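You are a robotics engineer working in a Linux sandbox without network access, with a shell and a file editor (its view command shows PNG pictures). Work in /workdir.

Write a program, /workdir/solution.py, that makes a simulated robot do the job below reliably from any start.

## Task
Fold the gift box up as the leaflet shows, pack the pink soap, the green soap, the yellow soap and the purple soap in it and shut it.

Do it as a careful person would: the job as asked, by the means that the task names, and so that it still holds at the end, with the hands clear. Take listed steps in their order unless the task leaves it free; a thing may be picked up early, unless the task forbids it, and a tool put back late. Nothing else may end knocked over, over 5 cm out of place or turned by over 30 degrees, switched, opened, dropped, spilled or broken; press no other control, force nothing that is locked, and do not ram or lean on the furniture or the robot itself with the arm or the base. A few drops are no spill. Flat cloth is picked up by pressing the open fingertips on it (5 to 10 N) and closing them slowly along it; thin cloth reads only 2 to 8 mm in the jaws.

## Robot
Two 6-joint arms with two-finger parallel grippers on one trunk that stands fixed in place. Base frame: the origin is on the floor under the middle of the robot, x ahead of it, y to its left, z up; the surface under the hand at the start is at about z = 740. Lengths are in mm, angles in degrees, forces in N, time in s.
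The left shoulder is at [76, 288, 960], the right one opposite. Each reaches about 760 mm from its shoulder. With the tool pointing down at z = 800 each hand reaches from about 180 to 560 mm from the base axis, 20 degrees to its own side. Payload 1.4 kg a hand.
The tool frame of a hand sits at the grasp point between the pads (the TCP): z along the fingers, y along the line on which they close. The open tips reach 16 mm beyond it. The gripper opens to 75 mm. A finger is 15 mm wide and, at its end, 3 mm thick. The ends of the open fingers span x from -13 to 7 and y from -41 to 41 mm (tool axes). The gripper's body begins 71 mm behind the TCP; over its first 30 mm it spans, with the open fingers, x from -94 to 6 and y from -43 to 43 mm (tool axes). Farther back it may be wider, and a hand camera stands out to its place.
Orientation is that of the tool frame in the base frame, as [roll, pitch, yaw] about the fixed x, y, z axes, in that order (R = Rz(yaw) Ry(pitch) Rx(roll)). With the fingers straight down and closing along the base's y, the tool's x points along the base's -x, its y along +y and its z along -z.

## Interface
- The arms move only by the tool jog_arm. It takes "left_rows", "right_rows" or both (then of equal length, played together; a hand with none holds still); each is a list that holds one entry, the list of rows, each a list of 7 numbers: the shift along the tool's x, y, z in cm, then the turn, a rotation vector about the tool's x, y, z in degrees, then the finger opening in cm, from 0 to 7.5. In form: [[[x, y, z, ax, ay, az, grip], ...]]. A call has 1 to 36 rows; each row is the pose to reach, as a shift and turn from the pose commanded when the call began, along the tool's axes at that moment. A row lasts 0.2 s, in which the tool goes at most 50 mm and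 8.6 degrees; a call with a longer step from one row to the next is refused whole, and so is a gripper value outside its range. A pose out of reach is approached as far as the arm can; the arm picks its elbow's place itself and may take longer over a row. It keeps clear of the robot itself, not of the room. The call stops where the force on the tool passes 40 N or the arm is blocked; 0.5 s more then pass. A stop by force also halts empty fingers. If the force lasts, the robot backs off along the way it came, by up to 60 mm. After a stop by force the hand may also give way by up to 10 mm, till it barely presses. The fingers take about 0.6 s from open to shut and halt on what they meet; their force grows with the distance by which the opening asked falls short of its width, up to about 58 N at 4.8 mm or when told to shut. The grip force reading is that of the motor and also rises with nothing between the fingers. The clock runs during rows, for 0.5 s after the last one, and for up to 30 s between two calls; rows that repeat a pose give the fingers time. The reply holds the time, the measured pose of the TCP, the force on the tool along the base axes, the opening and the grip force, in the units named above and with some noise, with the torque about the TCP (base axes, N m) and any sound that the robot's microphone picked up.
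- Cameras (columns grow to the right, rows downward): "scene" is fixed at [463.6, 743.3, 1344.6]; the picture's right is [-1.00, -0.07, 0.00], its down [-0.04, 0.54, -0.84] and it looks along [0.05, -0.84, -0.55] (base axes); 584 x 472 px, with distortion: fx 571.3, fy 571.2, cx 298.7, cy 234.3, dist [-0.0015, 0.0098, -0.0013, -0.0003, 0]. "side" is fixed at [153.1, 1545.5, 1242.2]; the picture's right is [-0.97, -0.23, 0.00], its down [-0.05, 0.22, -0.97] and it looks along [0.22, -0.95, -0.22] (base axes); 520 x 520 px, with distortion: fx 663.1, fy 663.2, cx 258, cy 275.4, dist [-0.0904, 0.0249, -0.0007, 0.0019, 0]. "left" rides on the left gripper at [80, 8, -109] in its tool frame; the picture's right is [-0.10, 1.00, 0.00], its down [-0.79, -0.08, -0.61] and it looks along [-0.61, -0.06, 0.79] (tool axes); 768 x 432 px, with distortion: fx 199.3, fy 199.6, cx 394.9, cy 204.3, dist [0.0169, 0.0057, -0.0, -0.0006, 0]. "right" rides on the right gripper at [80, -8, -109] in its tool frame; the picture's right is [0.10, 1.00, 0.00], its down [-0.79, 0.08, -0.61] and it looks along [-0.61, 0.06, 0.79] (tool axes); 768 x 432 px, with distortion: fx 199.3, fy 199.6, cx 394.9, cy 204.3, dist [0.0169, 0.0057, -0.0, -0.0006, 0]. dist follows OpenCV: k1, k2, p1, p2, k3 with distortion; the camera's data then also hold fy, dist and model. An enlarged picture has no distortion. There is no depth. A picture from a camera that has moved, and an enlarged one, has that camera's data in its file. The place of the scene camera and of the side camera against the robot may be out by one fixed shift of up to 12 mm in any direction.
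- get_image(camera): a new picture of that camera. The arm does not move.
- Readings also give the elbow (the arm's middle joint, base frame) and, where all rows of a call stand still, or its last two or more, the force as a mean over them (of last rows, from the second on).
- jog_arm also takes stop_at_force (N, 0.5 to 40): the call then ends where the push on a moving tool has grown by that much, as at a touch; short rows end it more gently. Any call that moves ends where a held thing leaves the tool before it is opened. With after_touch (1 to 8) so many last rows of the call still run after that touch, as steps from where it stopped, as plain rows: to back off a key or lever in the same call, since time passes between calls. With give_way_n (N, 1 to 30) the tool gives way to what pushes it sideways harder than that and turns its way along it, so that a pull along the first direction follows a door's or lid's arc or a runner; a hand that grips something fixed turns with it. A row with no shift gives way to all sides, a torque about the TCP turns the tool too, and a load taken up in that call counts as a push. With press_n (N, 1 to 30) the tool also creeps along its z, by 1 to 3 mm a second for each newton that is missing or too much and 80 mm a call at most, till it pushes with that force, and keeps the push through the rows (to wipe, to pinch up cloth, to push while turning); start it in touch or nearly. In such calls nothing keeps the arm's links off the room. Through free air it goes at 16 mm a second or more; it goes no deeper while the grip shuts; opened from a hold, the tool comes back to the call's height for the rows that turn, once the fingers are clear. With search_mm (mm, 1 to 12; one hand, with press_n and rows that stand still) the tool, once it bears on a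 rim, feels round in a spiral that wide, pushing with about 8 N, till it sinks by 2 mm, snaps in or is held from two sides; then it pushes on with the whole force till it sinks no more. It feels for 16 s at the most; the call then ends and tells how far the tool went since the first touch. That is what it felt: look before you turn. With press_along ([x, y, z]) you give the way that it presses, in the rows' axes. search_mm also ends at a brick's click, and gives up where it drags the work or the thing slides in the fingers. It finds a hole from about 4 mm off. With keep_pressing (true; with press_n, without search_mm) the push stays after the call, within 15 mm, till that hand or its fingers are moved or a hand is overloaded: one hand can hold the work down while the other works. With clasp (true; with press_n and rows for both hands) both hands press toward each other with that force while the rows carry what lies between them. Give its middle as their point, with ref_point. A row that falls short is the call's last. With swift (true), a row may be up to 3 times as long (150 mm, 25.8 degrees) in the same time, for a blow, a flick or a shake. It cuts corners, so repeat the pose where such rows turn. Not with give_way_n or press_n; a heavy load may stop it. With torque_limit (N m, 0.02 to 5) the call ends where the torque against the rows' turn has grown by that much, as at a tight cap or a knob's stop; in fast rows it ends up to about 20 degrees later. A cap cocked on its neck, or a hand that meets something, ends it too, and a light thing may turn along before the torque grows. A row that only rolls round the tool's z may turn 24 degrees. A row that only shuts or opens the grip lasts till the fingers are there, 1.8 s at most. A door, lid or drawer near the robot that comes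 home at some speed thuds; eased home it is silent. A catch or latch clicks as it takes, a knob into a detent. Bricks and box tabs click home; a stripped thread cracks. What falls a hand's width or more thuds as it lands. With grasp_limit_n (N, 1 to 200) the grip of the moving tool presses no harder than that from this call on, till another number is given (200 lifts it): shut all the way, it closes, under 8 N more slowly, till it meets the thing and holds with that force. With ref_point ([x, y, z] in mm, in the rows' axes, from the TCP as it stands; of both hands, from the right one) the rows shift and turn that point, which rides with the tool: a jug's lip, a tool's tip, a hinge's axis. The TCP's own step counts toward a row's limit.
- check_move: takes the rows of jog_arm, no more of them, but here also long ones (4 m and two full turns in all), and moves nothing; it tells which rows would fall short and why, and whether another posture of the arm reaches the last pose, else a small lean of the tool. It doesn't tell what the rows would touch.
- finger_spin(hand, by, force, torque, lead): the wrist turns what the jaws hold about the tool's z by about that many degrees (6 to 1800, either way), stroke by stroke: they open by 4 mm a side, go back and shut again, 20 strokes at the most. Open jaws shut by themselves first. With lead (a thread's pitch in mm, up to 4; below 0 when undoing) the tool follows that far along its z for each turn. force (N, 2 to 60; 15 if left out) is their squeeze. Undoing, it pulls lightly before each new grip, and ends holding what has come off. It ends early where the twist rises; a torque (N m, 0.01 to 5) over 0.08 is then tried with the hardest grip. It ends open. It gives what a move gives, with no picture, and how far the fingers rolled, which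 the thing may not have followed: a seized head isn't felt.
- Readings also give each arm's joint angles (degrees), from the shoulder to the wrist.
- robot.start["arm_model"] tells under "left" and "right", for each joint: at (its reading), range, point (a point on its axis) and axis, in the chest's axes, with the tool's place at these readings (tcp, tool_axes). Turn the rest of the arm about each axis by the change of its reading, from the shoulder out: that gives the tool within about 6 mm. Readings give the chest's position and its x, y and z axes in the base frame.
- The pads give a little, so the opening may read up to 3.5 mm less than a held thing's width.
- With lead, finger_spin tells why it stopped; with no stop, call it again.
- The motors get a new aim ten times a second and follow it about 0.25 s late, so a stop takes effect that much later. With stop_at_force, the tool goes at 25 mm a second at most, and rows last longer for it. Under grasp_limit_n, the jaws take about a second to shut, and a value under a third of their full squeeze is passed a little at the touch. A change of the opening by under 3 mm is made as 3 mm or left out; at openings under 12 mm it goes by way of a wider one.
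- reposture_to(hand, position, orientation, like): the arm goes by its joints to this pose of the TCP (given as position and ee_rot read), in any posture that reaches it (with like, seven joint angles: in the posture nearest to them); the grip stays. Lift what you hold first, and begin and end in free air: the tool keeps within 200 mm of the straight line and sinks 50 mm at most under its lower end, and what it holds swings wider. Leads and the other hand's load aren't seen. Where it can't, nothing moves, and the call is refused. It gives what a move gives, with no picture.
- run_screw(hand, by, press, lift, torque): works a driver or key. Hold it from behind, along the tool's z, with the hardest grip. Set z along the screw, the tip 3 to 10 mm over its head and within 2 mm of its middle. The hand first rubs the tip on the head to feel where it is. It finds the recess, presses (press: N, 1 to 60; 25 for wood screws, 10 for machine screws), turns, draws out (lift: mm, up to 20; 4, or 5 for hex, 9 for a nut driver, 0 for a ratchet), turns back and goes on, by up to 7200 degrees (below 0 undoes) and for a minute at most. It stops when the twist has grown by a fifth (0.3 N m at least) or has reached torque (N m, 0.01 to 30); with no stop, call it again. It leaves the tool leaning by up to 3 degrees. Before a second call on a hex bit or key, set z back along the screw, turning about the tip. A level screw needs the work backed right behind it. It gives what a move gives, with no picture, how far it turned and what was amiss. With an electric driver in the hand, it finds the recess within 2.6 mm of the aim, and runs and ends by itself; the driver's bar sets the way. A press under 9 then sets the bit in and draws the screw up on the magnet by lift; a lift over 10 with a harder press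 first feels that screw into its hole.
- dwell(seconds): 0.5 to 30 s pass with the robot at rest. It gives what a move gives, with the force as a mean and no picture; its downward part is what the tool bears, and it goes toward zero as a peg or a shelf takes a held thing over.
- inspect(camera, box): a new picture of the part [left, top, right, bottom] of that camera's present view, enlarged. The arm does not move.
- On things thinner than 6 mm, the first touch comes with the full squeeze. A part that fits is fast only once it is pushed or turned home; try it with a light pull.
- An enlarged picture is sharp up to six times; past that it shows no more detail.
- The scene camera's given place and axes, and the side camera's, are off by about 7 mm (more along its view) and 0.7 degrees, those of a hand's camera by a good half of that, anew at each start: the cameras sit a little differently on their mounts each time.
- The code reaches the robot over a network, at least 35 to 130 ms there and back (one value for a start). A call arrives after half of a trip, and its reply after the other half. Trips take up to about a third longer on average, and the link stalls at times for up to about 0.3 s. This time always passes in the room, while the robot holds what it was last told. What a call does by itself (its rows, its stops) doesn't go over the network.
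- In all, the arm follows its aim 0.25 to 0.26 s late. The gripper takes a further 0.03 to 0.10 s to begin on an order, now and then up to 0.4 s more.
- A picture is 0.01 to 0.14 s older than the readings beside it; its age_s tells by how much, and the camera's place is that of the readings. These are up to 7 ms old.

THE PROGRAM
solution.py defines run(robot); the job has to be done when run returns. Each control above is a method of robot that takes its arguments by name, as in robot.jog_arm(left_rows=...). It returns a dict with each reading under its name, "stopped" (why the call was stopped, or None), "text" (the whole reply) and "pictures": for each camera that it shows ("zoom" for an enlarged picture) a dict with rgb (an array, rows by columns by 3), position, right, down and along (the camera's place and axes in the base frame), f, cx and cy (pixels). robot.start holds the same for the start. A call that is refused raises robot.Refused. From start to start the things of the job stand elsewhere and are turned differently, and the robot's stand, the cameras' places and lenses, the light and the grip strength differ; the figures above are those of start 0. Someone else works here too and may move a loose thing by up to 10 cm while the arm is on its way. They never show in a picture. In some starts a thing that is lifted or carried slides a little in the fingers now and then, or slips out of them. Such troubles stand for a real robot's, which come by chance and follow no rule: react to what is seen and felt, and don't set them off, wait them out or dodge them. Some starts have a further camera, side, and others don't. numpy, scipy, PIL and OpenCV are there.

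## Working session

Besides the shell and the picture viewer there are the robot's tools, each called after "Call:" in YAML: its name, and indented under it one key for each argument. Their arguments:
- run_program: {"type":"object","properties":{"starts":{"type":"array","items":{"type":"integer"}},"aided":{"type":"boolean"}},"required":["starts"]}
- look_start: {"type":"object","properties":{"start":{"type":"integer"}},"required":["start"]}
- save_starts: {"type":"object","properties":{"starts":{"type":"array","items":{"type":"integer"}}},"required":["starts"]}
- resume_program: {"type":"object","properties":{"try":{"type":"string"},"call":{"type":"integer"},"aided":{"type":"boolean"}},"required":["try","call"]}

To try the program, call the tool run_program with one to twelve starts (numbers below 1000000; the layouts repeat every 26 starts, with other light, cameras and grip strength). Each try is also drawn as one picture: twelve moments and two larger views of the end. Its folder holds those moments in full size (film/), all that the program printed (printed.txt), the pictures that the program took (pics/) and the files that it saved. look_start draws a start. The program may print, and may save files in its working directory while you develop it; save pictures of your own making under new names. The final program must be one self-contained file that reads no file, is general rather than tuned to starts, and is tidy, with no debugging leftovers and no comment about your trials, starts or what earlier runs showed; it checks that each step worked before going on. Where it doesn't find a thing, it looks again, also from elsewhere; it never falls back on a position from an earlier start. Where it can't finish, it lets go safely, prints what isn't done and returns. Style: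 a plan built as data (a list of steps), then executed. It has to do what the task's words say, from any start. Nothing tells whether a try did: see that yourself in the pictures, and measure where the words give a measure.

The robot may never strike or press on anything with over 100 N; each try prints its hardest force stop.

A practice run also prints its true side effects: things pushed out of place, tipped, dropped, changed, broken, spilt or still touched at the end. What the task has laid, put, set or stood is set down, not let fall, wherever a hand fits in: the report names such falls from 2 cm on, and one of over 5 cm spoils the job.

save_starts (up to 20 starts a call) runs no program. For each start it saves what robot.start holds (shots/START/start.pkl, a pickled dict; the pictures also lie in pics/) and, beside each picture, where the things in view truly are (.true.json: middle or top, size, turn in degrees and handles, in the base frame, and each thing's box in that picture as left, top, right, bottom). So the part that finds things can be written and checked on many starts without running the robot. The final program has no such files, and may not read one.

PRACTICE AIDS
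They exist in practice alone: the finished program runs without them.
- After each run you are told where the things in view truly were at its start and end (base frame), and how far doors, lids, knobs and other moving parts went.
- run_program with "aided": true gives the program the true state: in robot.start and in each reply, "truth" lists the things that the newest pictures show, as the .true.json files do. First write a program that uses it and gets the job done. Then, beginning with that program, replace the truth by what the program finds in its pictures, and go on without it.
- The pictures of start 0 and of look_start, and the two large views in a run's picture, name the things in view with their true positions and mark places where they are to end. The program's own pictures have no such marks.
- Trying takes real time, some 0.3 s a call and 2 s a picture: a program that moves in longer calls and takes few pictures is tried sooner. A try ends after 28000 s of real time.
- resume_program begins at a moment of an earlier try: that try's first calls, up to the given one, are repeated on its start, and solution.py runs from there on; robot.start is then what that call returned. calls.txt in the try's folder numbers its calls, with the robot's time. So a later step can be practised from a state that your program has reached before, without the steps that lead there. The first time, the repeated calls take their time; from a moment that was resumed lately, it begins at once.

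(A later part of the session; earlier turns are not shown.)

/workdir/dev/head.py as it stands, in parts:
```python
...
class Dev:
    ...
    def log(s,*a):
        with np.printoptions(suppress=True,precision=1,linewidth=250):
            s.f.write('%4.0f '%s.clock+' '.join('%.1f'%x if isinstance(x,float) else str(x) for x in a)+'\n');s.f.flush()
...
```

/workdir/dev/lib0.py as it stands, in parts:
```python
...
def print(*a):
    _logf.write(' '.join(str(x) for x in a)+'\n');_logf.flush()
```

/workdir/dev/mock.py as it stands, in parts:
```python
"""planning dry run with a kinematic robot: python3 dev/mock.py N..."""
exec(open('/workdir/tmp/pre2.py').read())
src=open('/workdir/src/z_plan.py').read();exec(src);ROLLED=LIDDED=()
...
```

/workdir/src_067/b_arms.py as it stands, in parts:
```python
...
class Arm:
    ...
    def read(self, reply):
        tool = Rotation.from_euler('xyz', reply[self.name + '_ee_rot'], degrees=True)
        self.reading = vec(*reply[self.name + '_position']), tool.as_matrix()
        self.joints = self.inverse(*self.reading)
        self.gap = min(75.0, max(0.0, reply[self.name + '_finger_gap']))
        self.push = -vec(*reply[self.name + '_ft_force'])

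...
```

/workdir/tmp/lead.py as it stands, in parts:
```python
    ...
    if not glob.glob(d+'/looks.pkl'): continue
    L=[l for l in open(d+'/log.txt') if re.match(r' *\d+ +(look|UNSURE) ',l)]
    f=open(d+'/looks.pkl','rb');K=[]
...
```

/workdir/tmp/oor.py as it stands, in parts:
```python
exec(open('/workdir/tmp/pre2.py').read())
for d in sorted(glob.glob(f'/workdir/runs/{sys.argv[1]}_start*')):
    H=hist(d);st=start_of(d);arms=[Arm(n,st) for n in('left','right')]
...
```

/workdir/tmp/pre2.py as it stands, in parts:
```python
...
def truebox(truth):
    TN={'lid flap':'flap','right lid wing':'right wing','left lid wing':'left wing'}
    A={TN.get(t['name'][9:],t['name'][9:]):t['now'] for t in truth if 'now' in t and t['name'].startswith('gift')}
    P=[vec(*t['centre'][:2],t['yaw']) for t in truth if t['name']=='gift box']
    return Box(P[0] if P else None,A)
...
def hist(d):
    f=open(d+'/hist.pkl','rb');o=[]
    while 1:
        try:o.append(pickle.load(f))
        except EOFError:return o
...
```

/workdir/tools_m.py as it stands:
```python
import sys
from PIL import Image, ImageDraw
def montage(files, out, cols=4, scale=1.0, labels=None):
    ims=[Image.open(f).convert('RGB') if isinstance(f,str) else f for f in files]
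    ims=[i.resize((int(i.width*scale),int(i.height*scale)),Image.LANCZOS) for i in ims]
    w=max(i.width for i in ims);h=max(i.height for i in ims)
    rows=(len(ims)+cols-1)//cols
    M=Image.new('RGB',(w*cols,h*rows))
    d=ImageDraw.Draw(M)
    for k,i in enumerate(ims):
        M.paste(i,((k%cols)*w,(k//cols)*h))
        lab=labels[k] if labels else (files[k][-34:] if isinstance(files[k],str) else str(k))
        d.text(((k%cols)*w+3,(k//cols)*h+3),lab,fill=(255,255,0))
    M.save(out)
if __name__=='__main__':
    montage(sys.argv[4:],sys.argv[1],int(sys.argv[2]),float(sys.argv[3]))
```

Call:
run_program:
  starts: [48,27,28,29,30,32]
  aided: true

```text
start 48: the program ran to its end; ended at 1364 s after 984 calls; force stops 0; side effects: none; picture: runs/067_start48/film.png
truly, at the start (base frame, mm): gift box middle [401.0, 130.0, 741.0], turned -90.0 degrees; soap middle [421.0, -88.0, 754.0], turned 79.0 degrees; gift box inside top [403.0, 130.0, 743.0], turned -90.0 degrees; soap middle [488.0, -101.0, 754.0], turned 119.0 degrees; soap middle [554.0, -113.0, 754.0], turned 159.0 degrees; soap middle [621.0, -126.0, 754.0], turned -161.0 degrees; soap tray middle [521.0, -107.0, 745.0], turned -101.0 degrees; gift box inner wall middle [261.0, 130.0, 741.0], turned to -0.0 degrees (shut 90.0, open 0.0); gift box wall top middle [288.0, 130.0, 741.0], turned to -0.0 degrees (shut 90.0, open 0.0); gift box front wall middle [316.0, 130.0, 741.0], turned to -0.0 degrees (shut 90.0, open 0.0); gift box right side middle [401.0, 19.0, 741.0], turned to -0.0 degrees (shut 90.0, open 0.0); gift box right front ear middle [314.0, 20.0, 741.0], turned to -0.0 degrees (shut 90.0, open 0.0); wing nut middle [511.0, -350.0, 758.0], turned 180.0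 degrees; gift box right back ear middle [486.0, 19.0, 741.0], turned to 0.0 degrees (shut 90.0, open 0.0); gift box left front ear middle [314.0, 241.0, 741.0], turned to -0.0 degrees (shut 90.0, open 0.0); wing nut middle [511.0, -400.0, 758.0], turned 180.0 degrees
truly, at the end (base frame, mm): gift box middle [406.0, 80.0, 741.0], turned 12.0 degrees; soap middle [369.0, 53.0, 753.0], turned -109.0 degrees; gift box inside top [405.0, 82.0, 743.0], turned 12.0 degrees; soap middle [382.0, 96.0, 753.0], turned -84.0 degrees; soap middle [425.0, 67.0, 753.0], turned -38.0 degrees; soap middle [439.0, 110.0, 753.0], turned -89.0 degrees; wing nut middle [511.0, -450.0, 758.0], turned 180.0 degrees; washcloth middle [426.0, 567.0, 761.0], its own corners [[472.0, 511.0, 743.0], [384.0, 571.0, 743.0], [355.0, 681.0, 749.0], [551.0, 571.0, 745.0]], 40% lying open; wing nut middle [511.0, -400.0, 758.0], turned 180.0 degrees; wing nut middle [511.0, -500.0, 758.0], turned 180.0 degrees; wing nut middle [511.0, -350.0, 758.0], turned 180.0 degrees; parts holder middle [629.0, -425.0, 750.0], turned -90.0 degrees; long wall middle [659.0, -450.0, 773.0], turned 180.0 degrees; short wall middle [659.0, -400.0, 773.0], turned 180.0 degrees; long wall middle [659.0, -500.0, 773.0], turned 180.0 degrees; short wall middle [659.0, -350.0, 773.0], turned 180.0 degrees
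truly, parts that move: gift box inner wall turns from 90 (shut) to 0 (open) degrees: -0 at the start, -0 to 113 on the way, 88.6 at the end; gift box wall top turns from 90 (shut) to 0 (open) degrees: -0 at the start, -0.3 to 93 on the way, 90.6 at the end; gift box front wall turns from 90 (shut) to 0 (open) degrees: -0 at the start, -0 to 90.7 on the way, 89.4 at the end; gift box right side turns from 90 (shut) to 0 (open) degrees: -0 at the start, -0 to 138.2 on the way, 89.5 at the end; gift box right front ear turns from 90 (shut) to 0 (open) degrees: -0 at the start, -7.7 to 138.8 on the way, 89.6 at the end; gift box right back ear turns from 90 (shut) to 0 (open) degrees: 0 at the start, -7.7 to 156.1 on the way, 89.4 at the end; gift box left front ear turns from 90 (shut) to 0 (open) degrees: -0 at the start, -5.7 to 146.7 on the way, 89.6 at the end; gift box left side turns from 90 (shut) to 0 (open) degrees: -0 at the start, -0 to 137.3 on the way, 89.5 at the end

start 27: the program ran to its end; ended at 1321 s after 917 calls; force stops 0; side effects: none; picture: runs/067_start27/film.png
truly, at the start (base frame, mm): gift box middle [432.0, 251.0, 741.0], turned 0.0 degrees; soap middle [350.0, -82.0, 754.0], turned 108.0 degrees; gift box inside top [432.0, 253.0, 743.0], turned 0.0 degrees; soap middle [414.0, -60.0, 754.0], turned 148.0 degrees; soap middle [479.0, -39.0, 754.0], turned -172.0 degrees; soap middle [543.0, -18.0, 754.0], turned -132.0 degrees; gift box left front ear middle [321.0, 164.0, 741.0], turned to -0.0 degrees (shut 90.0, open 0.0); gift box left side middle [321.0, 251.0, 741.0], turned to -0.0 degrees (shut 90.0, open 0.0); gift box wall top middle [431.0, 138.0, 741.0], turned to -0.0 degrees (shut 90.0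, open 0.0); gift box front wall middle [431.0, 165.0, 741.0], turned to -0.0 degrees (shut 90.0, open 0.0); gift box inner wall middle [431.0, 111.0, 741.0], turned to -0.0 degrees (shut 90.0, open 0.0); wing nut middle [511.0, -400.0, 758.0], turned -180.0 degrees; gift box left back ear middle [322.0, 337.0, 741.0], turned to 0.0 degrees (shut 90.0, open 0.0); wing nut middle [511.0, -350.0, 758.0], turned -180.0 degrees; gift box back wall middle [432.0, 337.0, 741.0], turned to -0.0 degrees (shut 90.0, open 0.0); wing nut middle [511.0, -300.0, 758.0], turned -180.0 degrees
truly, at the end (base frame, mm): gift box middle [399.0, 108.0, 741.0], turned 14.0 degrees; soap middle [363.0, 83.0, 753.0], turned -108.0 degrees; gift box inside top [399.0, 110.0, 743.0], turned 14.0 degrees; soap middle [378.0, 126.0, 753.0], turned -73.0 degrees; soap middle [417.0, 97.0, 753.0], turned -28.0 degrees; soap middle [431.0, 139.0, 753.0], turned -48.0 degrees; wing nut middle [511.0, -400.0, 758.0], turned -180.0 degrees; wing nut middle [511.0, -350.0, 758.0], turned -180.0 degrees; washcloth middle [425.0, 667.0, 761.0], its own corners [[471.0, 611.0, 743.0], [384.0, 671.0, 743.0], [355.0, 782.0, 749.0], [550.0, 672.0, 745.0]], 40% lying open; wing nut middle [511.0, -300.0, 758.0], turned -180.0 degrees; wing nut middle [511.0, -250.0, 758.0], turned -180.0 degrees; long wall middle [659.0, -400.0, 773.0], turned -180.0 degrees; long wall middle [659.0, -350.0, 773.0], turned -180.0 degrees; parts holder middle [629.0, -325.0, 750.0], turned -90.0 degrees; short wall middle [659.0, -300.0, 773.0], turned -180.0 degrees; short wall middle [659.0, -250.0, 773.0], turned -180.0 degrees
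truly, parts that move: gift box left front ear turns from 90 (shut) to 0 (open) degrees: -0 at the start, -6.3 to 141.4 on the way, 89.6 at the end; gift box left side turns from 90 (shut) to 0 (open) degrees: -0 at the start, -0 to 137.5 on the way, 89.5 at the end; gift box wall top turns from 90 (shut) to 0 (open) degrees: -0 at the start, -0.3 to 93.1 on the way, 91.1 at the end; gift box front wall turns from 90 (shut) to 0 (open) degrees: -0 at the start, -0.2 to 90.6 on the way, 89.4 at the end; gift box inner wall turns from 90 (shut) to 0 (open) degrees: -0 at the start, -0 to 115.9 on the way, 88 at the end; gift box left back ear turns from 90 (shut) to 0 (open) degrees: 0 at the start, -6.3 to 156.4 on the way, 89.4 at the end; gift box back wall turns from 90 (shut) to 0 (open) degrees: -0 at the start, -0.7 to 90.6 on the way, 87.5 at the end; gift box left lid wing turns from 90 (shut) to 0 (open) degrees: 0 at the start, 0 to 162.5 on the way, 91.8 at the end

start 28: the program ran to its end; ended at 1441 s after 1060 calls; force stops 0; side effects: none; picture: runs/067_start28/film.png
truly, at the start (base frame, mm): gift box middle [391.0, 85.0, 741.0], turned -64.0 degrees; soap middle [281.0, -158.0, 754.0], turned 100.0 degrees; gift box inside top [392.0, 86.0, 743.0], turned -64.0 degrees; soap middle [348.0, -146.0, 754.0], turned 140.0 degrees; soap middle [415.0, -134.0, 754.0], turned 180.0 degrees; soap middle [482.0, -123.0, 754.0], turned -140.0 degrees; soap tray middle [382.0, -140.0, 745.0], turned -80.0 degrees; gift box front wall middle [313.0, 48.0, 741.0], turned to -0.0 degrees (shut 90.0, open 0.0); gift box left front ear middle [264.0, 146.0, 741.0], turned to -0.0 degrees (shut 90.0, open 0.0); gift box left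 side middle [343.0, 185.0, 741.0], turned to -0.0 degrees (shut 90.0, open 0.0); gift box wall top middle [289.0, 36.0, 741.0], turned to -0.0 degrees (shut 90.0, open 0.0); gift box inner wall middle [264.0, 24.0, 741.0], turned to -0.0 degrees (shut 90.0, open 0.0); gift box right front ear middle [360.0, -53.0, 741.0], turned to -0.0 degrees (shut 90.0, open 0.0); gift box back wall middle [468.0, 122.0, 741.0], turned to -0.0 degrees (shut 90.0, open 0.0); gift box left back ear middle [419.0, 221.0, 741.0], turned to 0.0 degrees (shut 90.0, open 0.0); gift box right side middle [439.0, -15.0, 741.0], turned to -0.0 degrees (shut 90.0, open 0.0)
truly, at the end (base frame, mm): gift box middle [348.0, 115.0, 741.0], turned -6.0 degrees; soap middle [306.0, 103.0, 753.0], turned 126.0 degrees; gift box inside top [348.0, 116.0, 743.0], turned -6.0 degrees; soap middle [336.0, 137.0, 753.0], turned -91.0 degrees; soap middle [363.0, 96.0, 753.0], turned -55.0 degrees; soap middle [389.0, 130.0, 753.0], turned -1.0 degrees; washcloth middle [376.0, 567.0, 761.0], its own corners [[422.0, 511.0, 743.0], [334.0, 571.0, 743.0], [305.0, 681.0, 749.0], [501.0, 571.0, 745.0]], 40% lying open; wing nut middle [461.0, -450.0, 758.0], turned 180.0 degrees; wing nut middle [461.0, -500.0, 758.0], turned 180.0 degrees; wing nut middle [461.0, -400.0, 758.0], turned 180.0 degrees; wing nut middle [461.0, -350.0, 758.0], turned 180.0 degrees; parts holder middle [579.0, -425.0, 750.0], turned -90.0 degrees; long wall middle [609.0, -450.0, 773.0], turned 180.0 degrees; long wall middle [609.0, -500.0, 773.0], turned 180.0 degrees; short wall middle [609.0, -400.0, 773.0], turned 180.0 degrees; short wall middle [609.0, -350.0, 773.0], turned 180.0 degrees
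truly, parts that move: gift box front wall turns from 90 (shut) to 0 (open) degrees: -0 at the start, -0.6 to 91 on the way, 89.4 at the end; gift box left front ear turns from 90 (shut) to 0 (open) degrees: -0 at the start, -7.8 to 145.8 on the way, 89.6 at the end; gift box left side turns from 90 (shut) to 0 (open) degrees: -0 at the start, -0 to 138.3 on the way, 90.9 at the end; gift box wall top turns from 90 (shut) to 0 (open) degrees: -0 at the start, -0.2 to 92.4 on the way, 90.7 at the end; gift box inner wall turns from 90 (shut) to 0 (open) degrees: -0 at the start, -0.1 to 111 on the way, 88.5 at the end; gift box right front ear turns from 90 (shut) to 0 (open) degrees: -0 at the start, -8.1 to 143.7 on the way, 89.6 at the end; gift box back wall turns from 90 (shut) to 0 (open) degrees: -0 at the start, -0.5 to 90.5 on the way, 87.5 at the end; gift box left back ear turns from 90 (shut) to 0 (open) degrees: 0 at the start, -7.8 to 155.1 on the way, 89.5 at the end

start 29: the program ran to its end; ended at 1253 s after 965 calls; force stops 0; side effects: none; picture: runs/067_start29/film.png
truly, at the start (base frame, mm): gift box middle [444.0, 162.0, 741.0], turned 23.0 degrees; soap middle [256.0, -160.0, 754.0], turned 91.0 degrees; gift box inside top [444.0, 164.0, 743.0], turned 23.0 degrees; soap middle [324.0, -159.0, 754.0], turned 131.0 degrees; soap middle [392.0, -158.0, 754.0], turned 171.0 degrees; soap middle [460.0, -157.0, 754.0], turned -149.0 degrees; gift box left side middle [342.0, 119.0, 741.0], turned to -0.0 degrees (shut 90.0, open 0.0); gift box left back ear middle [309.0, 198.0, 741.0], turned to 0.0 degrees (shut 90.0, open 0.0); gift box back wall middle [411.0, 241.0, 741.0], turned to -0.0 degrees (shut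 90.0, open 0.0); gift box left front ear middle [377.0, 39.0, 741.0], turned to -0.0 degrees (shut 90.0, open 0.0); gift box left lid wing middle [287.0, 279.0, 741.0], turned to 0.0 degrees (shut 90.0, open 0.0); gift box front wall middle [478.0, 83.0, 741.0], turned to -0.0 degrees (shut 90.0, open 0.0); gift box lid middle [380.0, 316.0, 741.0], turned to -0.0 degrees (shut 90.0, open 0.0); gift box wall top middle [488.0, 58.0, 741.0], turned to -0.0 degrees (shut 90.0, open 0.0); soap tray middle [358.0, -158.0, 745.0], turned -89.0 degrees; gift box right side middle [546.0, 205.0, 741.0], turned to -0.0 degrees (shut 90.0, open 0.0)
truly, at the end (base frame, mm): gift box middle [365.0, 156.0, 741.0], turned -1.0 degrees; soap middle [326.0, 140.0, 753.0], turned 90.0 degrees; gift box inside top [365.0, 158.0, 743.0], turned -1.0 degrees; soap middle [349.0, 178.0, 753.0], turned -95.0 degrees; soap middle [382.0, 140.0, 753.0], turned -42.0 degrees; soap middle [407.0, 179.0, 753.0], turned -4.0 degrees; gift box left back ear middle [306.0, 215.0, 766.0], turned to 89.5 degrees (shut 90.0, open 0.0); gift box back wall middle [365.0, 219.0, 766.0], turned to 87.6 degrees (shut 90.0, open 0.0); gift box left lid wing middle [283.0, 162.0, 769.0], turned to 91.0 degrees (shut 90.0, open 0.0); gift box lid middle [365.0, 163.0, 786.0], turned to 95.7 degrees (shut 90.0, open 0.0); wing nut middle [511.0, -450.0, 758.0], turned 180.0 degrees; gift box left side middle [278.0, 157.0, 766.0], turned to 89.8 degrees (shut 90.0, open 0.0); wing nut middle [511.0, -500.0, 758.0], turned 180.0 degrees; wing nut middle [511.0, -400.0, 758.0], turned 180.0 degrees; gift box right back ear middle [425.0, 214.0, 766.0], turned to 89.5 degrees (shut 90.0, open 0.0); wing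 nut middle [511.0, -350.0, 758.0], turned 180.0 degrees
truly, parts that move: gift box left side turns from 90 (shut) to 0 (open) degrees: -0 at the start, -0 to 137.6 on the way, 89.8 at the end; gift box left back ear turns from 90 (shut) to 0 (open) degrees: 0 at the start, -6.4 to 157 on the way, 89.5 at the end; gift box back wall turns from 90 (shut) to 0 (open) degrees: -0 at the start, -0.8 to 90.5 on the way, 87.6 at the end; gift box left front ear turns from 90 (shut) to 0 (open) degrees: -0 at the start, -6.4 to 143.9 on the way, 89.6 at the end; gift box left lid wing turns from 90 (shut) to 0 (open) degrees: 0 at the start, 0 to 160.2 on the way, 91 at the end; gift box front wall turns from 90 (shut) to 0 (open) degrees: -0 at the start, -0.2 to 90.8 on the way, 89.4 at the end; gift box lid turns from 90 (shut) to 0 (open) degrees: -0 at the start, -0 to 95.7 on the way, 95.7 at the end; gift box wall top turns from 90 (shut) to 0 (open) degrees: -0 at the start, -0.3 to 92.7 on the way, 91.1 at the end

start 30: the program ran to its end; ended at 1577 s after 1111 calls; force stops 0; side effects: none; picture: runs/067_start30/film.png
truly, at the start (base frame, mm): gift box middle [421.0, 198.0, 741.0], turned 48.0 degrees; soap middle [261.0, -227.0, 754.0], turned 147.0 degrees; gift box inside top [420.0, 199.0, 743.0], turned 48.0 degrees; soap middle [299.0, -170.0, 754.0], turned -173.0 degrees; soap middle [336.0, -113.0, 754.0], turned -133.0 degrees; soap middle [373.0, -56.0, 754.0], turned -93.0 degrees; gift box left side middle [347.0, 116.0, 741.0], turned to -0.0 degrees (shut 90.0, open 0.0); gift box left back ear middle [284.0, 173.0, 741.0], turned to 0.0 degrees (shut 90.0, open 0.0); gift box left front ear middle [413.0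, 58.0, 741.0], turned to -0.0 degrees (shut 90.0, open 0.0); soap tray middle [317.0, -142.0, 745.0], turned -33.0 degrees; gift box left lid wing middle [229.0, 237.0, 741.0], turned to 0.0 degrees (shut 90.0, open 0.0); gift box back wall middle [357.0, 255.0, 741.0], turned to -0.0 degrees (shut 90.0, open 0.0); gift box front wall middle [485.0, 141.0, 741.0], turned to -0.0 degrees (shut 90.0, open 0.0); gift box lid middle [297.0, 309.0, 741.0], turned to -0.0 degrees (shut 90.0, open 0.0); gift box wall top middle [506.0, 123.0, 741.0], turned to -0.0 degrees (shut 90.0, open 0.0); gift box inner wall middle [526.0, 105.0, 741.0], turned to -0.0 degrees (shut 90.0, open 0.0)
truly, at the end (base frame, mm): gift box middle [389.0, 109.0, 741.0], turned 5.0 degrees; soap middle [351.0, 85.0, 753.0], turned 152.0 degrees; gift box inside top [389.0, 110.0, 743.0], turned 5.0 degrees; soap middle [371.0, 129.0, 753.0], turned -169.0 degrees; soap middle [410.0, 94.0, 753.0], turned 146.0 degrees; soap middle [426.0, 133.0, 753.0], turned 47.0 degrees; washcloth middle [425.0, 617.0, 761.0], its own corners [[471.0, 561.0, 743.0], [384.0, 621.0, 743.0], [355.0, 732.0, 749.0], [550.0, 622.0, 745.0]], 40% lying open; wing nut middle [511.0, -450.0, 758.0], turned -180.0 degrees; wing nut middle [511.0, -400.0, 758.0], turned -180.0 degrees; wing nut middle [511.0, -350.0, 758.0], turned -180.0 degrees; wing nut middle [511.0, -300.0, 758.0], turned -180.0 degrees; long wall middle [659.0, -450.0, 773.0], turned -180.0 degrees; parts holder middle [629.0, -375.0, 750.0], turned -90.0 degrees; long wall middle [659.0, -400.0, 773.0], turned -180.0 degrees; short wall middle [659.0, -350.0, 773.0], turned -180.0 degrees; soap tray middle [317.0, -142.0, 745.0], turned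 -33.0 degrees
truly, parts that move: gift box left side turns from 90 (shut) to 0 (open) degrees: -0 at the start, -0 to 137.4 on the way, 89.7 at the end; gift box left back ear turns from 90 (shut) to 0 (open) degrees: 0 at the start, -5.9 to 156 on the way, 89.6 at the end; gift box left front ear turns from 90 (shut) to 0 (open) degrees: -0 at the start, -5.9 to 141.5 on the way, 89.6 at the end; gift box left lid wing turns from 90 (shut) to 0 (open) degrees: 0 at the start, 0 to 163 on the way, 91.7 at the end; gift box back wall turns from 90 (shut) to 0 (open) degrees: -0 at the start, -0.5 to 90.6 on the way, 87.6 at the end; gift box front wall turns from 90 (shut) to 0 (open) degrees: -0 at the start, -0.8 to 90.6 on the way, 89.4 at the end; gift box lid turns from 90 (shut) to 0 (open) degrees: -0 at the start, -0 to 95.2 on the way, 95.2 at the end; gift box wall top turns from 90 (shut) to 0 (open) degrees: -0 at the start, -0.3 to 94.1 on the way, 88.1 at the end

start 32: the program ran to its end; ended at 1291 s after 937 calls; force stops 0; side effects: none; picture: runs/067_start32/film.png
truly, at the start (base frame, mm): gift box middle [402.0, 166.0, 741.0], turned 21.0 degrees; soap middle [367.0, -309.0, 754.0], turned 171.0 degrees; gift box inside top [402.0, 167.0, 743.0], turned 21.0 degrees; soap middle [378.0, -241.0, 754.0], turned -149.0 degrees; soap middle [388.0, -174.0, 754.0], turned -109.0 degrees; soap middle [398.0, -107.0, 754.0], turned -69.0 degrees; gift box left front ear middle [331.0, 44.0, 741.0], turned to -0.0 degrees (shut 90.0, open 0.0); soap tray middle [383.0, -208.0, 745.0], turned -9.0 degrees; gift box left side middle [299.0, 125.0, 741.0], turned to -0.0 degrees (shut 90.0, open 0.0); gift box left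 back ear middle [268.0, 205.0, 741.0], turned to 0.0 degrees (shut 90.0, open 0.0); gift box front wall middle [433.0, 86.0, 741.0], turned to -0.0 degrees (shut 90.0, open 0.0); gift box wall top middle [443.0, 60.0, 741.0], turned to -0.0 degrees (shut 90.0, open 0.0); gift box inner wall middle [453.0, 35.0, 741.0], turned to -0.0 degrees (shut 90.0, open 0.0); wing nut middle [511.0, -350.0, 758.0], turned 180.0 degrees; gift box back wall middle [371.0, 246.0, 741.0], turned to -0.0 degrees (shut 90.0, open 0.0); wing nut middle [511.0, -400.0, 758.0], turned 180.0 degrees
truly, at the end (base frame, mm): gift box middle [374.0, 132.0, 741.0], turned -1.0 degrees; soap middle [334.0, 116.0, 753.0], turned -9.0 degrees; gift box inside top [374.0, 134.0, 743.0], turned -1.0 degrees; soap middle [357.0, 153.0, 753.0], turned -94.0 degrees; soap middle [391.0, 114.0, 753.0], turned 61.0 degrees; soap middle [418.0, 154.0, 753.0], turned 63.0 degrees; washcloth middle [426.0, 567.0, 761.0], its own corners [[472.0, 511.0, 743.0], [384.0, 571.0, 743.0], [355.0, 681.0, 749.0], [551.0, 571.0, 745.0]], 40% lying open; wing nut middle [511.0, -450.0, 758.0], turned 180.0 degrees; wing nut middle [511.0, -500.0, 758.0], turned 180.0 degrees; wing nut middle [511.0, -400.0, 758.0], turned 180.0 degrees; wing nut middle [511.0, -350.0, 758.0], turned 180.0 degrees; soap tray middle [383.0, -208.0, 745.0], turned -9.0 degrees; parts holder middle [629.0, -425.0, 750.0], turned -90.0 degrees; long wall middle [659.0, -450.0, 773.0], turned 180.0 degrees; long wall middle [659.0, -500.0, 773.0], turned 180.0 degrees; short wall middle [659.0, -400.0, 773.0], turned 180.0 degrees
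truly, parts that move: gift box left front ear turns from 90 (shut) to 0 (open) degrees: -0 at the start, -3.7 to 139.5 on the way, 89.6 at the end; gift box left side turns from 90 (shut) to 0 (open) degrees: -0 at the start, -0 to 136.3 on the way, 89.6 at the end; gift box left back ear turns from 90 (shut) to 0 (open) degrees: 0 at the start, -3.7 to 154.7 on the way, 89.4 at the end; gift box front wall turns from 90 (shut) to 0 (open) degrees: -0 at the start, -0.6 to 90.6 on the way, 89.4 at the end; gift box wall top turns from 90 (shut) to 0 (open) degrees: -0 at the start, -0.3 to 91.8 on the way, 90 at the end; gift box inner wall turns from 90 (shut) to 0 (open) degrees: -0 at the start, -0 to 113.2 on the way, 89.1 at the end; gift box back wall turns from 90 (shut) to 0 (open) degrees: -0 at the start, -0.4 to 90.5 on the way, 87.5 at the end; gift box lid flap turns from 90 (shut) to 0 (open) degrees: 0 at the start, 0 to 117.7 on the way, 85.2 at the end
```

```bash
cd /workdir && cat > tmp/sum.py <<'E'
"""sum.py RUN [starts]: setbacks, repeats, last true state"""
exec(open('/workdir/tmp/pre2.py').read())
import re
SH={'front wall':'front','wall top':'top','inner wall':'inner','back wall':'back','right side':'s+','left side':'s-','right front ear':'fe+','left front ear':'fe-','right back ear':'be+','left back ear':'be-','right wing':'w+','left wing':'w-','lid':'lid','flap':'flap'}
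for d in sorted(glob.glob(f'/workdir/runs/{sys.argv[1]}_start*')):
    if sys.argv[2:] and d.split('start')[1] not in sys.argv[2:]: continue
    L=open(d+'/log.txt').read().split('\n');print('##',d[-11:],open(d+'/printed.txt').read().strip()[:300])
    steps=Counter(re.sub(r' ?\[.*','',l.split('== ')[1]) for l in L if '== ' in l)
    print('  repeats:',{k:v for k,v in steps.items() if v>(3 if ' up' in k else 1)},'unsure',sum('UNSURE' in l for l in L),'clicks',sum(l.count('click') for l in L if 'TEXT' in l))
    step=''
    for l in L:
        if '== ' in l: step=re.sub(r' ?\[.*','',l.split('== ')[1])
        if re.search('SETBACK|STUCK|TEXT',l) and not re.search('heard: click',l): print('   ',step[:22],'|',re.sub(' +',' ',l)[:150])
    A={};S={};P=None
    for h in hist(d):
        T=h['r'].get('truth')
        if T:
            b=truebox(T);A.update(b.angles);P=b.pose if b.pose is not None else P
    if A: print('  end',' '.join('%s=%.0f'%(SH[n],A[n]) for n in SH if n in A))
    else: print('  end',re.sub(' +',' ',[l for l in L if ' look ' in l][-1])[:150])
E
python3 tmp/sum.py 067
```

```text
## 067_start27 
  repeats: {'fold the left side up': 4, 'slide to': 6, 'fold the right side up': 4, 'fold the right wing up': 4} unsure 1 clicks 2
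    roll the front wall ov |  738 TEXT stopped in row 10 (right hand): the held thing left the tool; the commanded pose is now the measured one
  end front=89 top=91 inner=88 back=88 s+=90 s-=90 fe+=90 fe-=90 be+=89 be-=89 w+=91 w-=92 lid=94 flap=86
## 067_start28 
  repeats: {'fold the left side up': 4, 'slide to': 6, 'fold the right side up': 4, 'fold the left wing up': 4, 'fold the right wing up': 4} unsure 0 clicks 2
    roll the front wall ov |  775 TEXT stopped in row 10 (left hand): the held thing left the tool; the commanded pose is now the measured one
  end front=89 top=91 inner=88 back=88 s+=90 s-=91 fe+=90 fe-=90 be+=89 be-=90 w+=92 w-=92 lid=94 flap=85
## 067_start29 
  repeats: {'fold the left side up': 4, 'slide to': 5, 'fold the right side up': 4, 'pack the purple soap': 2} unsure 2 clicks 2
    roll the front wall ov |  674 TEXT stopped in row 10 (left hand): the held thing left the tool; the commanded pose is now the measured one
    pack the purple soap | 1153 TEXT stopped in row 5 (right hand): the held thing left the tool; the commanded pose is now the measured one
    pack the purple soap | 1153 SETBACK the arm stopped (stopped in row 5 (right hand): the held thing left the tool; the commanded pose is now the measured one)
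  end front=89 top=91 inner=88 back=88 s+=90 s-=90 fe+=90 fe-=90 be+=90 be-=90 w+=93 w-=91 lid=96 flap=84
## 067_start30 
  repeats: {'fold the left side up': 4, 'slide to': 8, 'fold the right side up': 4, 'fold the left back ear in': 5, 'fold the left wing up': 4, 'fold the right wing up': 5} unsure 2 clicks 2
    roll the front wall ov |  726 TEXT stopped in row 10 (right hand): the held thing left the tool; the commanded pose is now the measured one
  end front=89 top=88 inner=91 back=88 s+=90 s-=90 fe+=90 fe-=90 be+=89 be-=90 w+=92 w-=92 lid=95 flap=84
## 067_start32 
  repeats: {'fold the left side up': 4, 'slide to': 5, 'fold the right side up': 4, 'roll the front wall over the ears': 2, 'fold the left wing up': 4} unsure 0 clicks 4
  end front=89 top=90 inner=89 back=88 s+=89 s-=90 fe+=90 fe-=90 be+=89 be-=89 w+=92 w-=91 lid=94 flap=85
## 067_start48 
  repeats: {'fold the left side up': 4, 'slide to': 6, 'fold the right side up': 4, 'fold the left wing up': 4, 'fold the right wing up': 4} unsure 2 clicks 2
    roll the front wall ov |  745 TEXT stopped in row 10 (right hand): the held thing left the tool; the commanded pose is now the measured one
  end front=89 top=91 inner=89 back=88 s+=90 s-=90 fe+=90 fe-=90 be+=89 be-=89 w+=91 w-=91 lid=94 flap=85
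```

View /workdir/runs/067_start30/film.png

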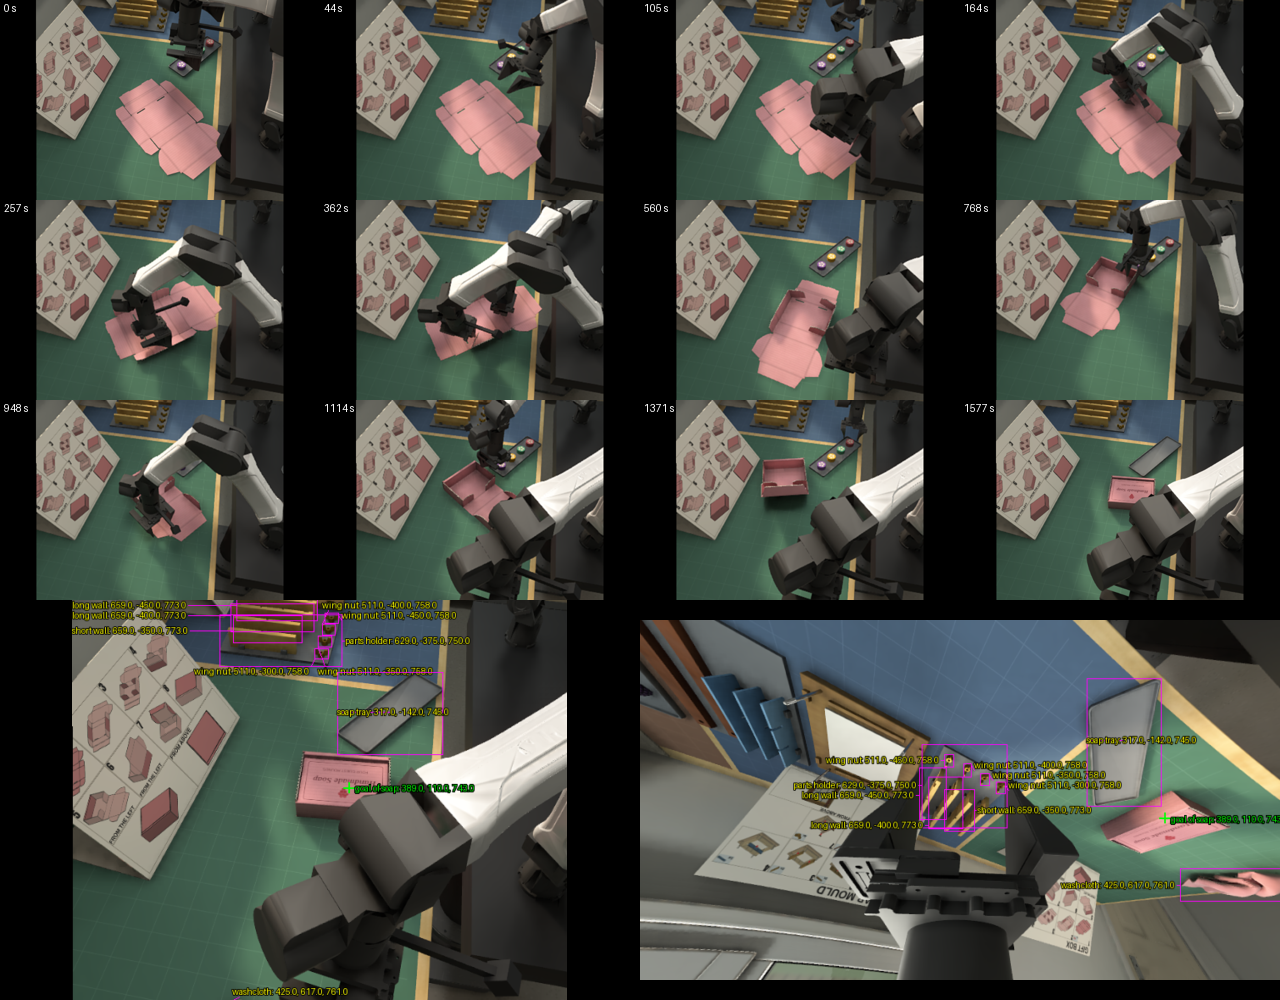

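```bash
cd /workdir && W=150 ./lg 067 29 'pack the purple' 32; echo; W=170 ./lg 067 30 'MARK 6' 42 | grep -v "way "; echo; W=170 ./lg 067 32 'MARK 3' 40 | grep -v "way "
```

```text
1124 == pack the purple soap [367.3 157.8 359.6] real 1901
1124 spotted pi [-40. -17.] ye [ 17. -17.] gr [-17. 21.]
1124 spotted pi [-40. -17.]
1138 spotted pu [ 464. -155.]
1145 spotted pu [ 465. -154.]
1148 round lag [-0.7 -0.4 -0.8] z 751.3 F [-0. 1. -1.] g 58.6 tilt 21 soap-tip [-3. -2.] z 754 tilt 0
1151 gripped lag [-0.4 0.4 2.1] z 748.4 F [-1. 0. -0.] g 37.1 tilt 21 soap-tip [-1. 0.] z 754 tilt 0
1153 TEXT stopped in row 5 (right hand): the held thing left the tool; the commanded pose is now the measured one
1153 SETBACK the arm stopped (stopped in row 5 (right hand): the held thing left the tool; the commanded pose is now the measured one)
1162 look 401 749 0.80 [] [366.9 157.6 359.5] err [1.9 1.6 0.5] 
1162 spotted pu [ 467. -154.]
1162 == pack the purple soap [366.9 157.6 359.5] real 1988
1162 spotted pu [ 467. -154.]
1169 spotted pu [ 468. -153.]
1172 round lag [ 1.2 -0.3 -0.2] z 750.7 F [-1. -0. -1.] g 58.2 tilt 21 soap-tip [-3. -2.] z 754 tilt 0
1175 gripped lag [1.8 0.9 2. ] z 748.5 F [-0. -1. 0.] g 37.1 tilt 21 soap-tip [-2. -1.] z 754 tilt 0
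1177 way right [] cost 1.1 rating [12.]
1182 look 410 570 0.79 [] [367.1 158. 359.6] err [2.1 2. 0.6] top:91 inner:88 fe+:90
1188 lowered lag [-0.1 -1.2 -5.2] z 753.0 F [ 1. 0. -2.] g 37.1 tilt 28 soap-tip [1. 0.] z 754 tilt 5
1191 set lag [ 1.1 -0.5 1.3] z 823.7 F [4. 6. 2.] g 48.0 tilt 28 soap-tip [2. 1.] z 753 tilt 0
1191 look 413 561 0.84 [] [367.3 157.9 359.6] err [2.3 1.9 0.6] top:91 inner:88 fe+:90
1191 spotted ye [ 16. -16.] pu [40. 23.]
1194 MARK 9 front=90 top=100 inner=82 back=43 flap=60 s+=89 s-=89 fe+=84 fe-=82 be+=90 be-=90 w+=94 w-=91
1194 == shut the lid [367.3 157.9 359.6] real 2041
1200 way right [90, 0] cost 0.0 rating [12.]
1200 way left [90, -10] cost 5.0 rating [12.]
1210 look 419 435 0.74 [] [365.8 158.6 359.6] err [0.8 2.6 0.6] top:91 inner:88 fe+:90 fe-:90
1223 swung l lag [-2 -4 3] F [0 -1 -9] g 62.4 tip [2 33 67] z [10 -26 -50] back=89 lid=64 flap=54 
1227 push r lag [0 0 0] F [1 2 -1] g 0.0 tip [-0 -59 90] z [0 41 -41] back=90 w-=91 lid=64 flap=56 
1228 push r lag [0 1 1] F [2 5 -2] g 0.0 tip [-0 -54 82] z [0 40 -41] back=90 lid=64 flap=81 
1230 push r lag [-0 -1 -2] F [3 7 -1] g 0.0 tip [0 -45 77] z [0 41 -40] back=90 lid=65 flap=112 
1231 push r lag [-0 -2 0] F [0 5 1] g 0.0 tip [0 -47 66] z [0 41 -40] back=90 lid=70 flap=115 

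1099 MARK 6 front=89 top=89 inner=90 flap=60 s+=90 s-=89 fe+=77 fe-=83 be+=90 be-=86 w+=91 w-=90
1099 route to [521.8 30. 13.5] holds 1 suits 1.7 of 1284 refused 5
1099 == slide to [522. 30. 14.] [481.8 70. 53.5] real 1812
1114 look 236 975 0.81 [] [480.7 68.7 53.4] err [-5.3 -5.3 -0.6] top:94 inner:85 fe+:90 fe-:90
1130 look 239 864 0.78 [] [513.7 25.8 13.4] err [-5.3 -4.2 -0.6] top:94 inner:85 fe+:90 fe-:90
1130 == fold the left back ear in [513.7 25.8 13.4] real 1860
1149 look 242 550 0.75 [] [514. 25.5 13.5] err [-5. -4.5 -0.5] top:94 inner:85 fe+:90 fe-:90
1174 look 245 1170 0.78 [37] [515.7 25.9 13.7] be-=85 err [-2.3 -4.1 -0.3] flap:61
1174 == fold the left back ear in [515.7 25.9 13.7] real 1912
1188 look 248 534 0.73 [] [513.5 25.6 13.7] err [-4.5 -4.4 -0.3] fe+:90 fe-:90
1213 look 251 1174 0.80 [36] [516.3 24.5 13.6] be-=86 err [-2.7 -4.5 -0.4] flap:61
1213 == fold the left back ear in [516.3 24.5 13.6] real 1960
1226 look 254 507 0.72 [] [514.5 24. 13.6] err [-4.5 -5. -0.4] fe+:90 fe-:90
1252 look 257 1158 0.79 [35] [515.9 26.6 14.1] be-=85 err [-3.1 -4.4 0.1] flap:61
1252 == fold the left back ear in [515.9 26.6 14.1] real 2009
1265 look 260 516 0.77 [] [514.1 26.1 14.1] err [-4.9 -4.9 0.1] fe+:90 fe-:90
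1284 swept l lag [-3 -2 3] F [-2 0 1] g 0.0 tip [-64 24 27] z [0 -23 -52] s-=90 be-=156 
1302 look 263 1109 0.77 [37] [515. 28.8 14.6] be-=91 err [-3. -4.2 -0.4] flap:61
1305 MARK 7 front=89 top=96 inner=85 flap=65 s+=90 s-=88 fe+=79 fe-=78 be+=90 be-=91 w+=92 w-=93
1305 == raise the back wall [515. 28.8 14.6] real 2092
1313 look 266 910 0.81 [] [513.7 27.4 14.6] err [-4.3 -5.6 -0.4] fe+:90 fe-:90
1339 up l lag [-0 5 -6] F [2 -3 -0] g 0.0 tip [0 57 81] z [0 -38 -43] back=90 lid=6 flap=61 w+=92 
1355 look 269 980 0.76 [115] [513.6 25. 14.8] back=43 lid=1 err [-4.4 -5. -0.2] 
1358 MARK 8 front=89 top=94 inner=87 back=43 flap=61 s+=90 s-=89 fe+=80 fe-=78 be+=90 be-=91 w+=93 w-=93
1358 spotted pu [367. -55.]
1358 spotted pu [368. -60.] ye [ 330. -117.]
1358 spotted gr [ 293. -174.] ye [ 330. -117.]
1358 spotted gr [ 293. -174.] pi [ 255. -230.]
1358 == pack the pink soap [513.6 25. 14.8] real 2254
1358 spotted pi [ 255. -230.]
1368 spotted pi [ 255. -227.]

 645 MARK 3 front=45 top=3 inner=2 s+=78 s-=75 fe+=81 fe-=80 be+=89 be-=88
 645 == roll the front wall over the ears [450.6 162. 219. ] real 1028
 656 look 128 550 0.80 [] [449.3 160.6 219.1] err [1.3 1.6 0.1] 
 670 90 90.6 79.0 15.6 tab -4.6 46.2 l lag [3 2 1] F [-1 2 -7] g 60.4 tip [-29 -55 39] z [19 22 -49] 
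 673 curled 88.6 91.4 65.9 tab -35.6 3.8 l lag [2 1 -0] F [-6 4 -1] g 21.8 tip [-27 -52 24] z [20 4 -54] tilt 1
 676 shut 90.1 66.8 113.1 tab -55.3 2.2 l lag [3 -1 -5] F [2 -2 1] g 8.3 tip [-28 -57 29] z [19 0 -54] tilt 1
 679 rocked 6 90.5 75.5 104.8 tab -55.3 1.1 l lag [0 -1 1] F [1 -1 -17] g 10.0 tip [-25 -58 27] z [20 -5 -54] 
 680 TEXT heard: click, click
 680 rocked 9 90.6 79.9 100.6 tab -55.3 0.6 l lag [0 -1 1] F [-2 1 -16] g 11.4 tip [-25 -59 27] z [20 -9 -53] 
 683 opened 89.5 78.5 100.5 tab -54.1 0.9 l lag [-1 2 0] F [-4 4 0] g 27.7 tip [-24 -62 28] z [20 -10 -53] 
 685 out 89.5 78.5 100.5 tab -54.1 0.9 l lag [1 0 -0] F [-1 1 1] g 27.7 tip [-26 -58 73] z [20 0 -54] tilt 1
 700 look 131 904 0.87 [25] [451.3 161. 219.6] front=76 top=81 inner=96 err [ 3.3 1. -0.4] front:90 inner:100 fe-:90
 700 == roll the front wall over the ears [451.3 161. 219.6] real 1145
 713 look 134 707 0.78 [] [448.7 161.9 219.7] err [ 0.7 1.9 -0.3] top:78 inner:100 fe+:90 fe-:90
 727 90 90.5 78.5 100.5 tab -54.1 0.8 l lag [8 -10 -5] F [-0 5 -2] g 42.5 tip [-33 -34 52] z [19 25 -48] 
 730 curled 89.5 78.5 100.5 tab -54.1 0.9 l lag [-0 -2 -1] F [-5 4 -1] g 21.6 tip [-25 -49 25] z [20 5 -53] 
 733 shut 90.0 69.3 110.7 tab -55.2 1.9 l lag [2 -5 -3] F [3 -2 -0] g 8.5 tip [-27 -53 27] z [19 0 -54] 
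 736 rocked 6 90.5 78.1 102.4 tab -55.4 0.8 l lag [-1 -2 0] F [-1 0 -15] g 10.0 tip [-24 -58 28] z [20 -6 -53] 
 739 opened 89.6 76.1 102.8 tab -54.0 1.2 l lag [-2 3 -1] F [-7 6 -1] g 28.4 tip [-23 -62 29] z [20 -7 -53] 
 741 out 89.6 76.1 102.8 tab -54.0 1.2 l lag [1 -0 0] F [-4 2 1] g 28.4 tip [-26 -58 73] z [20 -0 -54] 
 756 look 137 958 0.74 [18] [448.1 158. 220.2] front=89 top=82 inner=100 err [3.1 2. 0.2] 
 756 == click the tabs into their slots [448.1 158. 220.2] real 1246
 762 look 140 918 0.74 [] [448.1 158.5 220.2] err [3.1 2.5 0.2] fe+:90 fe-:90
 767 TEXT heard: click, click
 769 pressed 90.5 91.7 87.4 tab -54.0 -0.8 l lag [-3 1 -0] F [1 -1 -27] g 0.0 tip [3 -58 52] z [0 -5 -57] 
 772 look 143 936 0.71 [17] [447.5 158.8 220.3] front=88 top=81 inner=98 err [ 2.5 1.8 -0.7] top:92 inner:87 fe+:90 fe-:90
 775 MARK 4 front=88 top=81 inner=98 s+=89 s-=89 fe+=84 fe-=84 be+=89 be-=89
 775 route to [287.5 278.8 260.3] holds 1 suits 2.0 of 2366 refused 0
 775 == slide to [287. 279. 260.] [447.5 158.8 220.3] real 1276
 779 look 146 840 0.69 [] [447.2 158.8 220.3] err [ 2.2 1.8 -0.7] top:92 inner:87 fe+:90 fe-:90
 798 look 149 762 0.86 [] [287.3 278.6 260.2] err [2.3 3.6 0.2] inner:87 fe+:90 fe-:90
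 798 == fold the left wing up [287.3 278.6 260.2] real 1320
 802 look 152 772 0.88 [] [286.9 278.3 260.2] err [1.9 3.3 0.2] fe-:90
```

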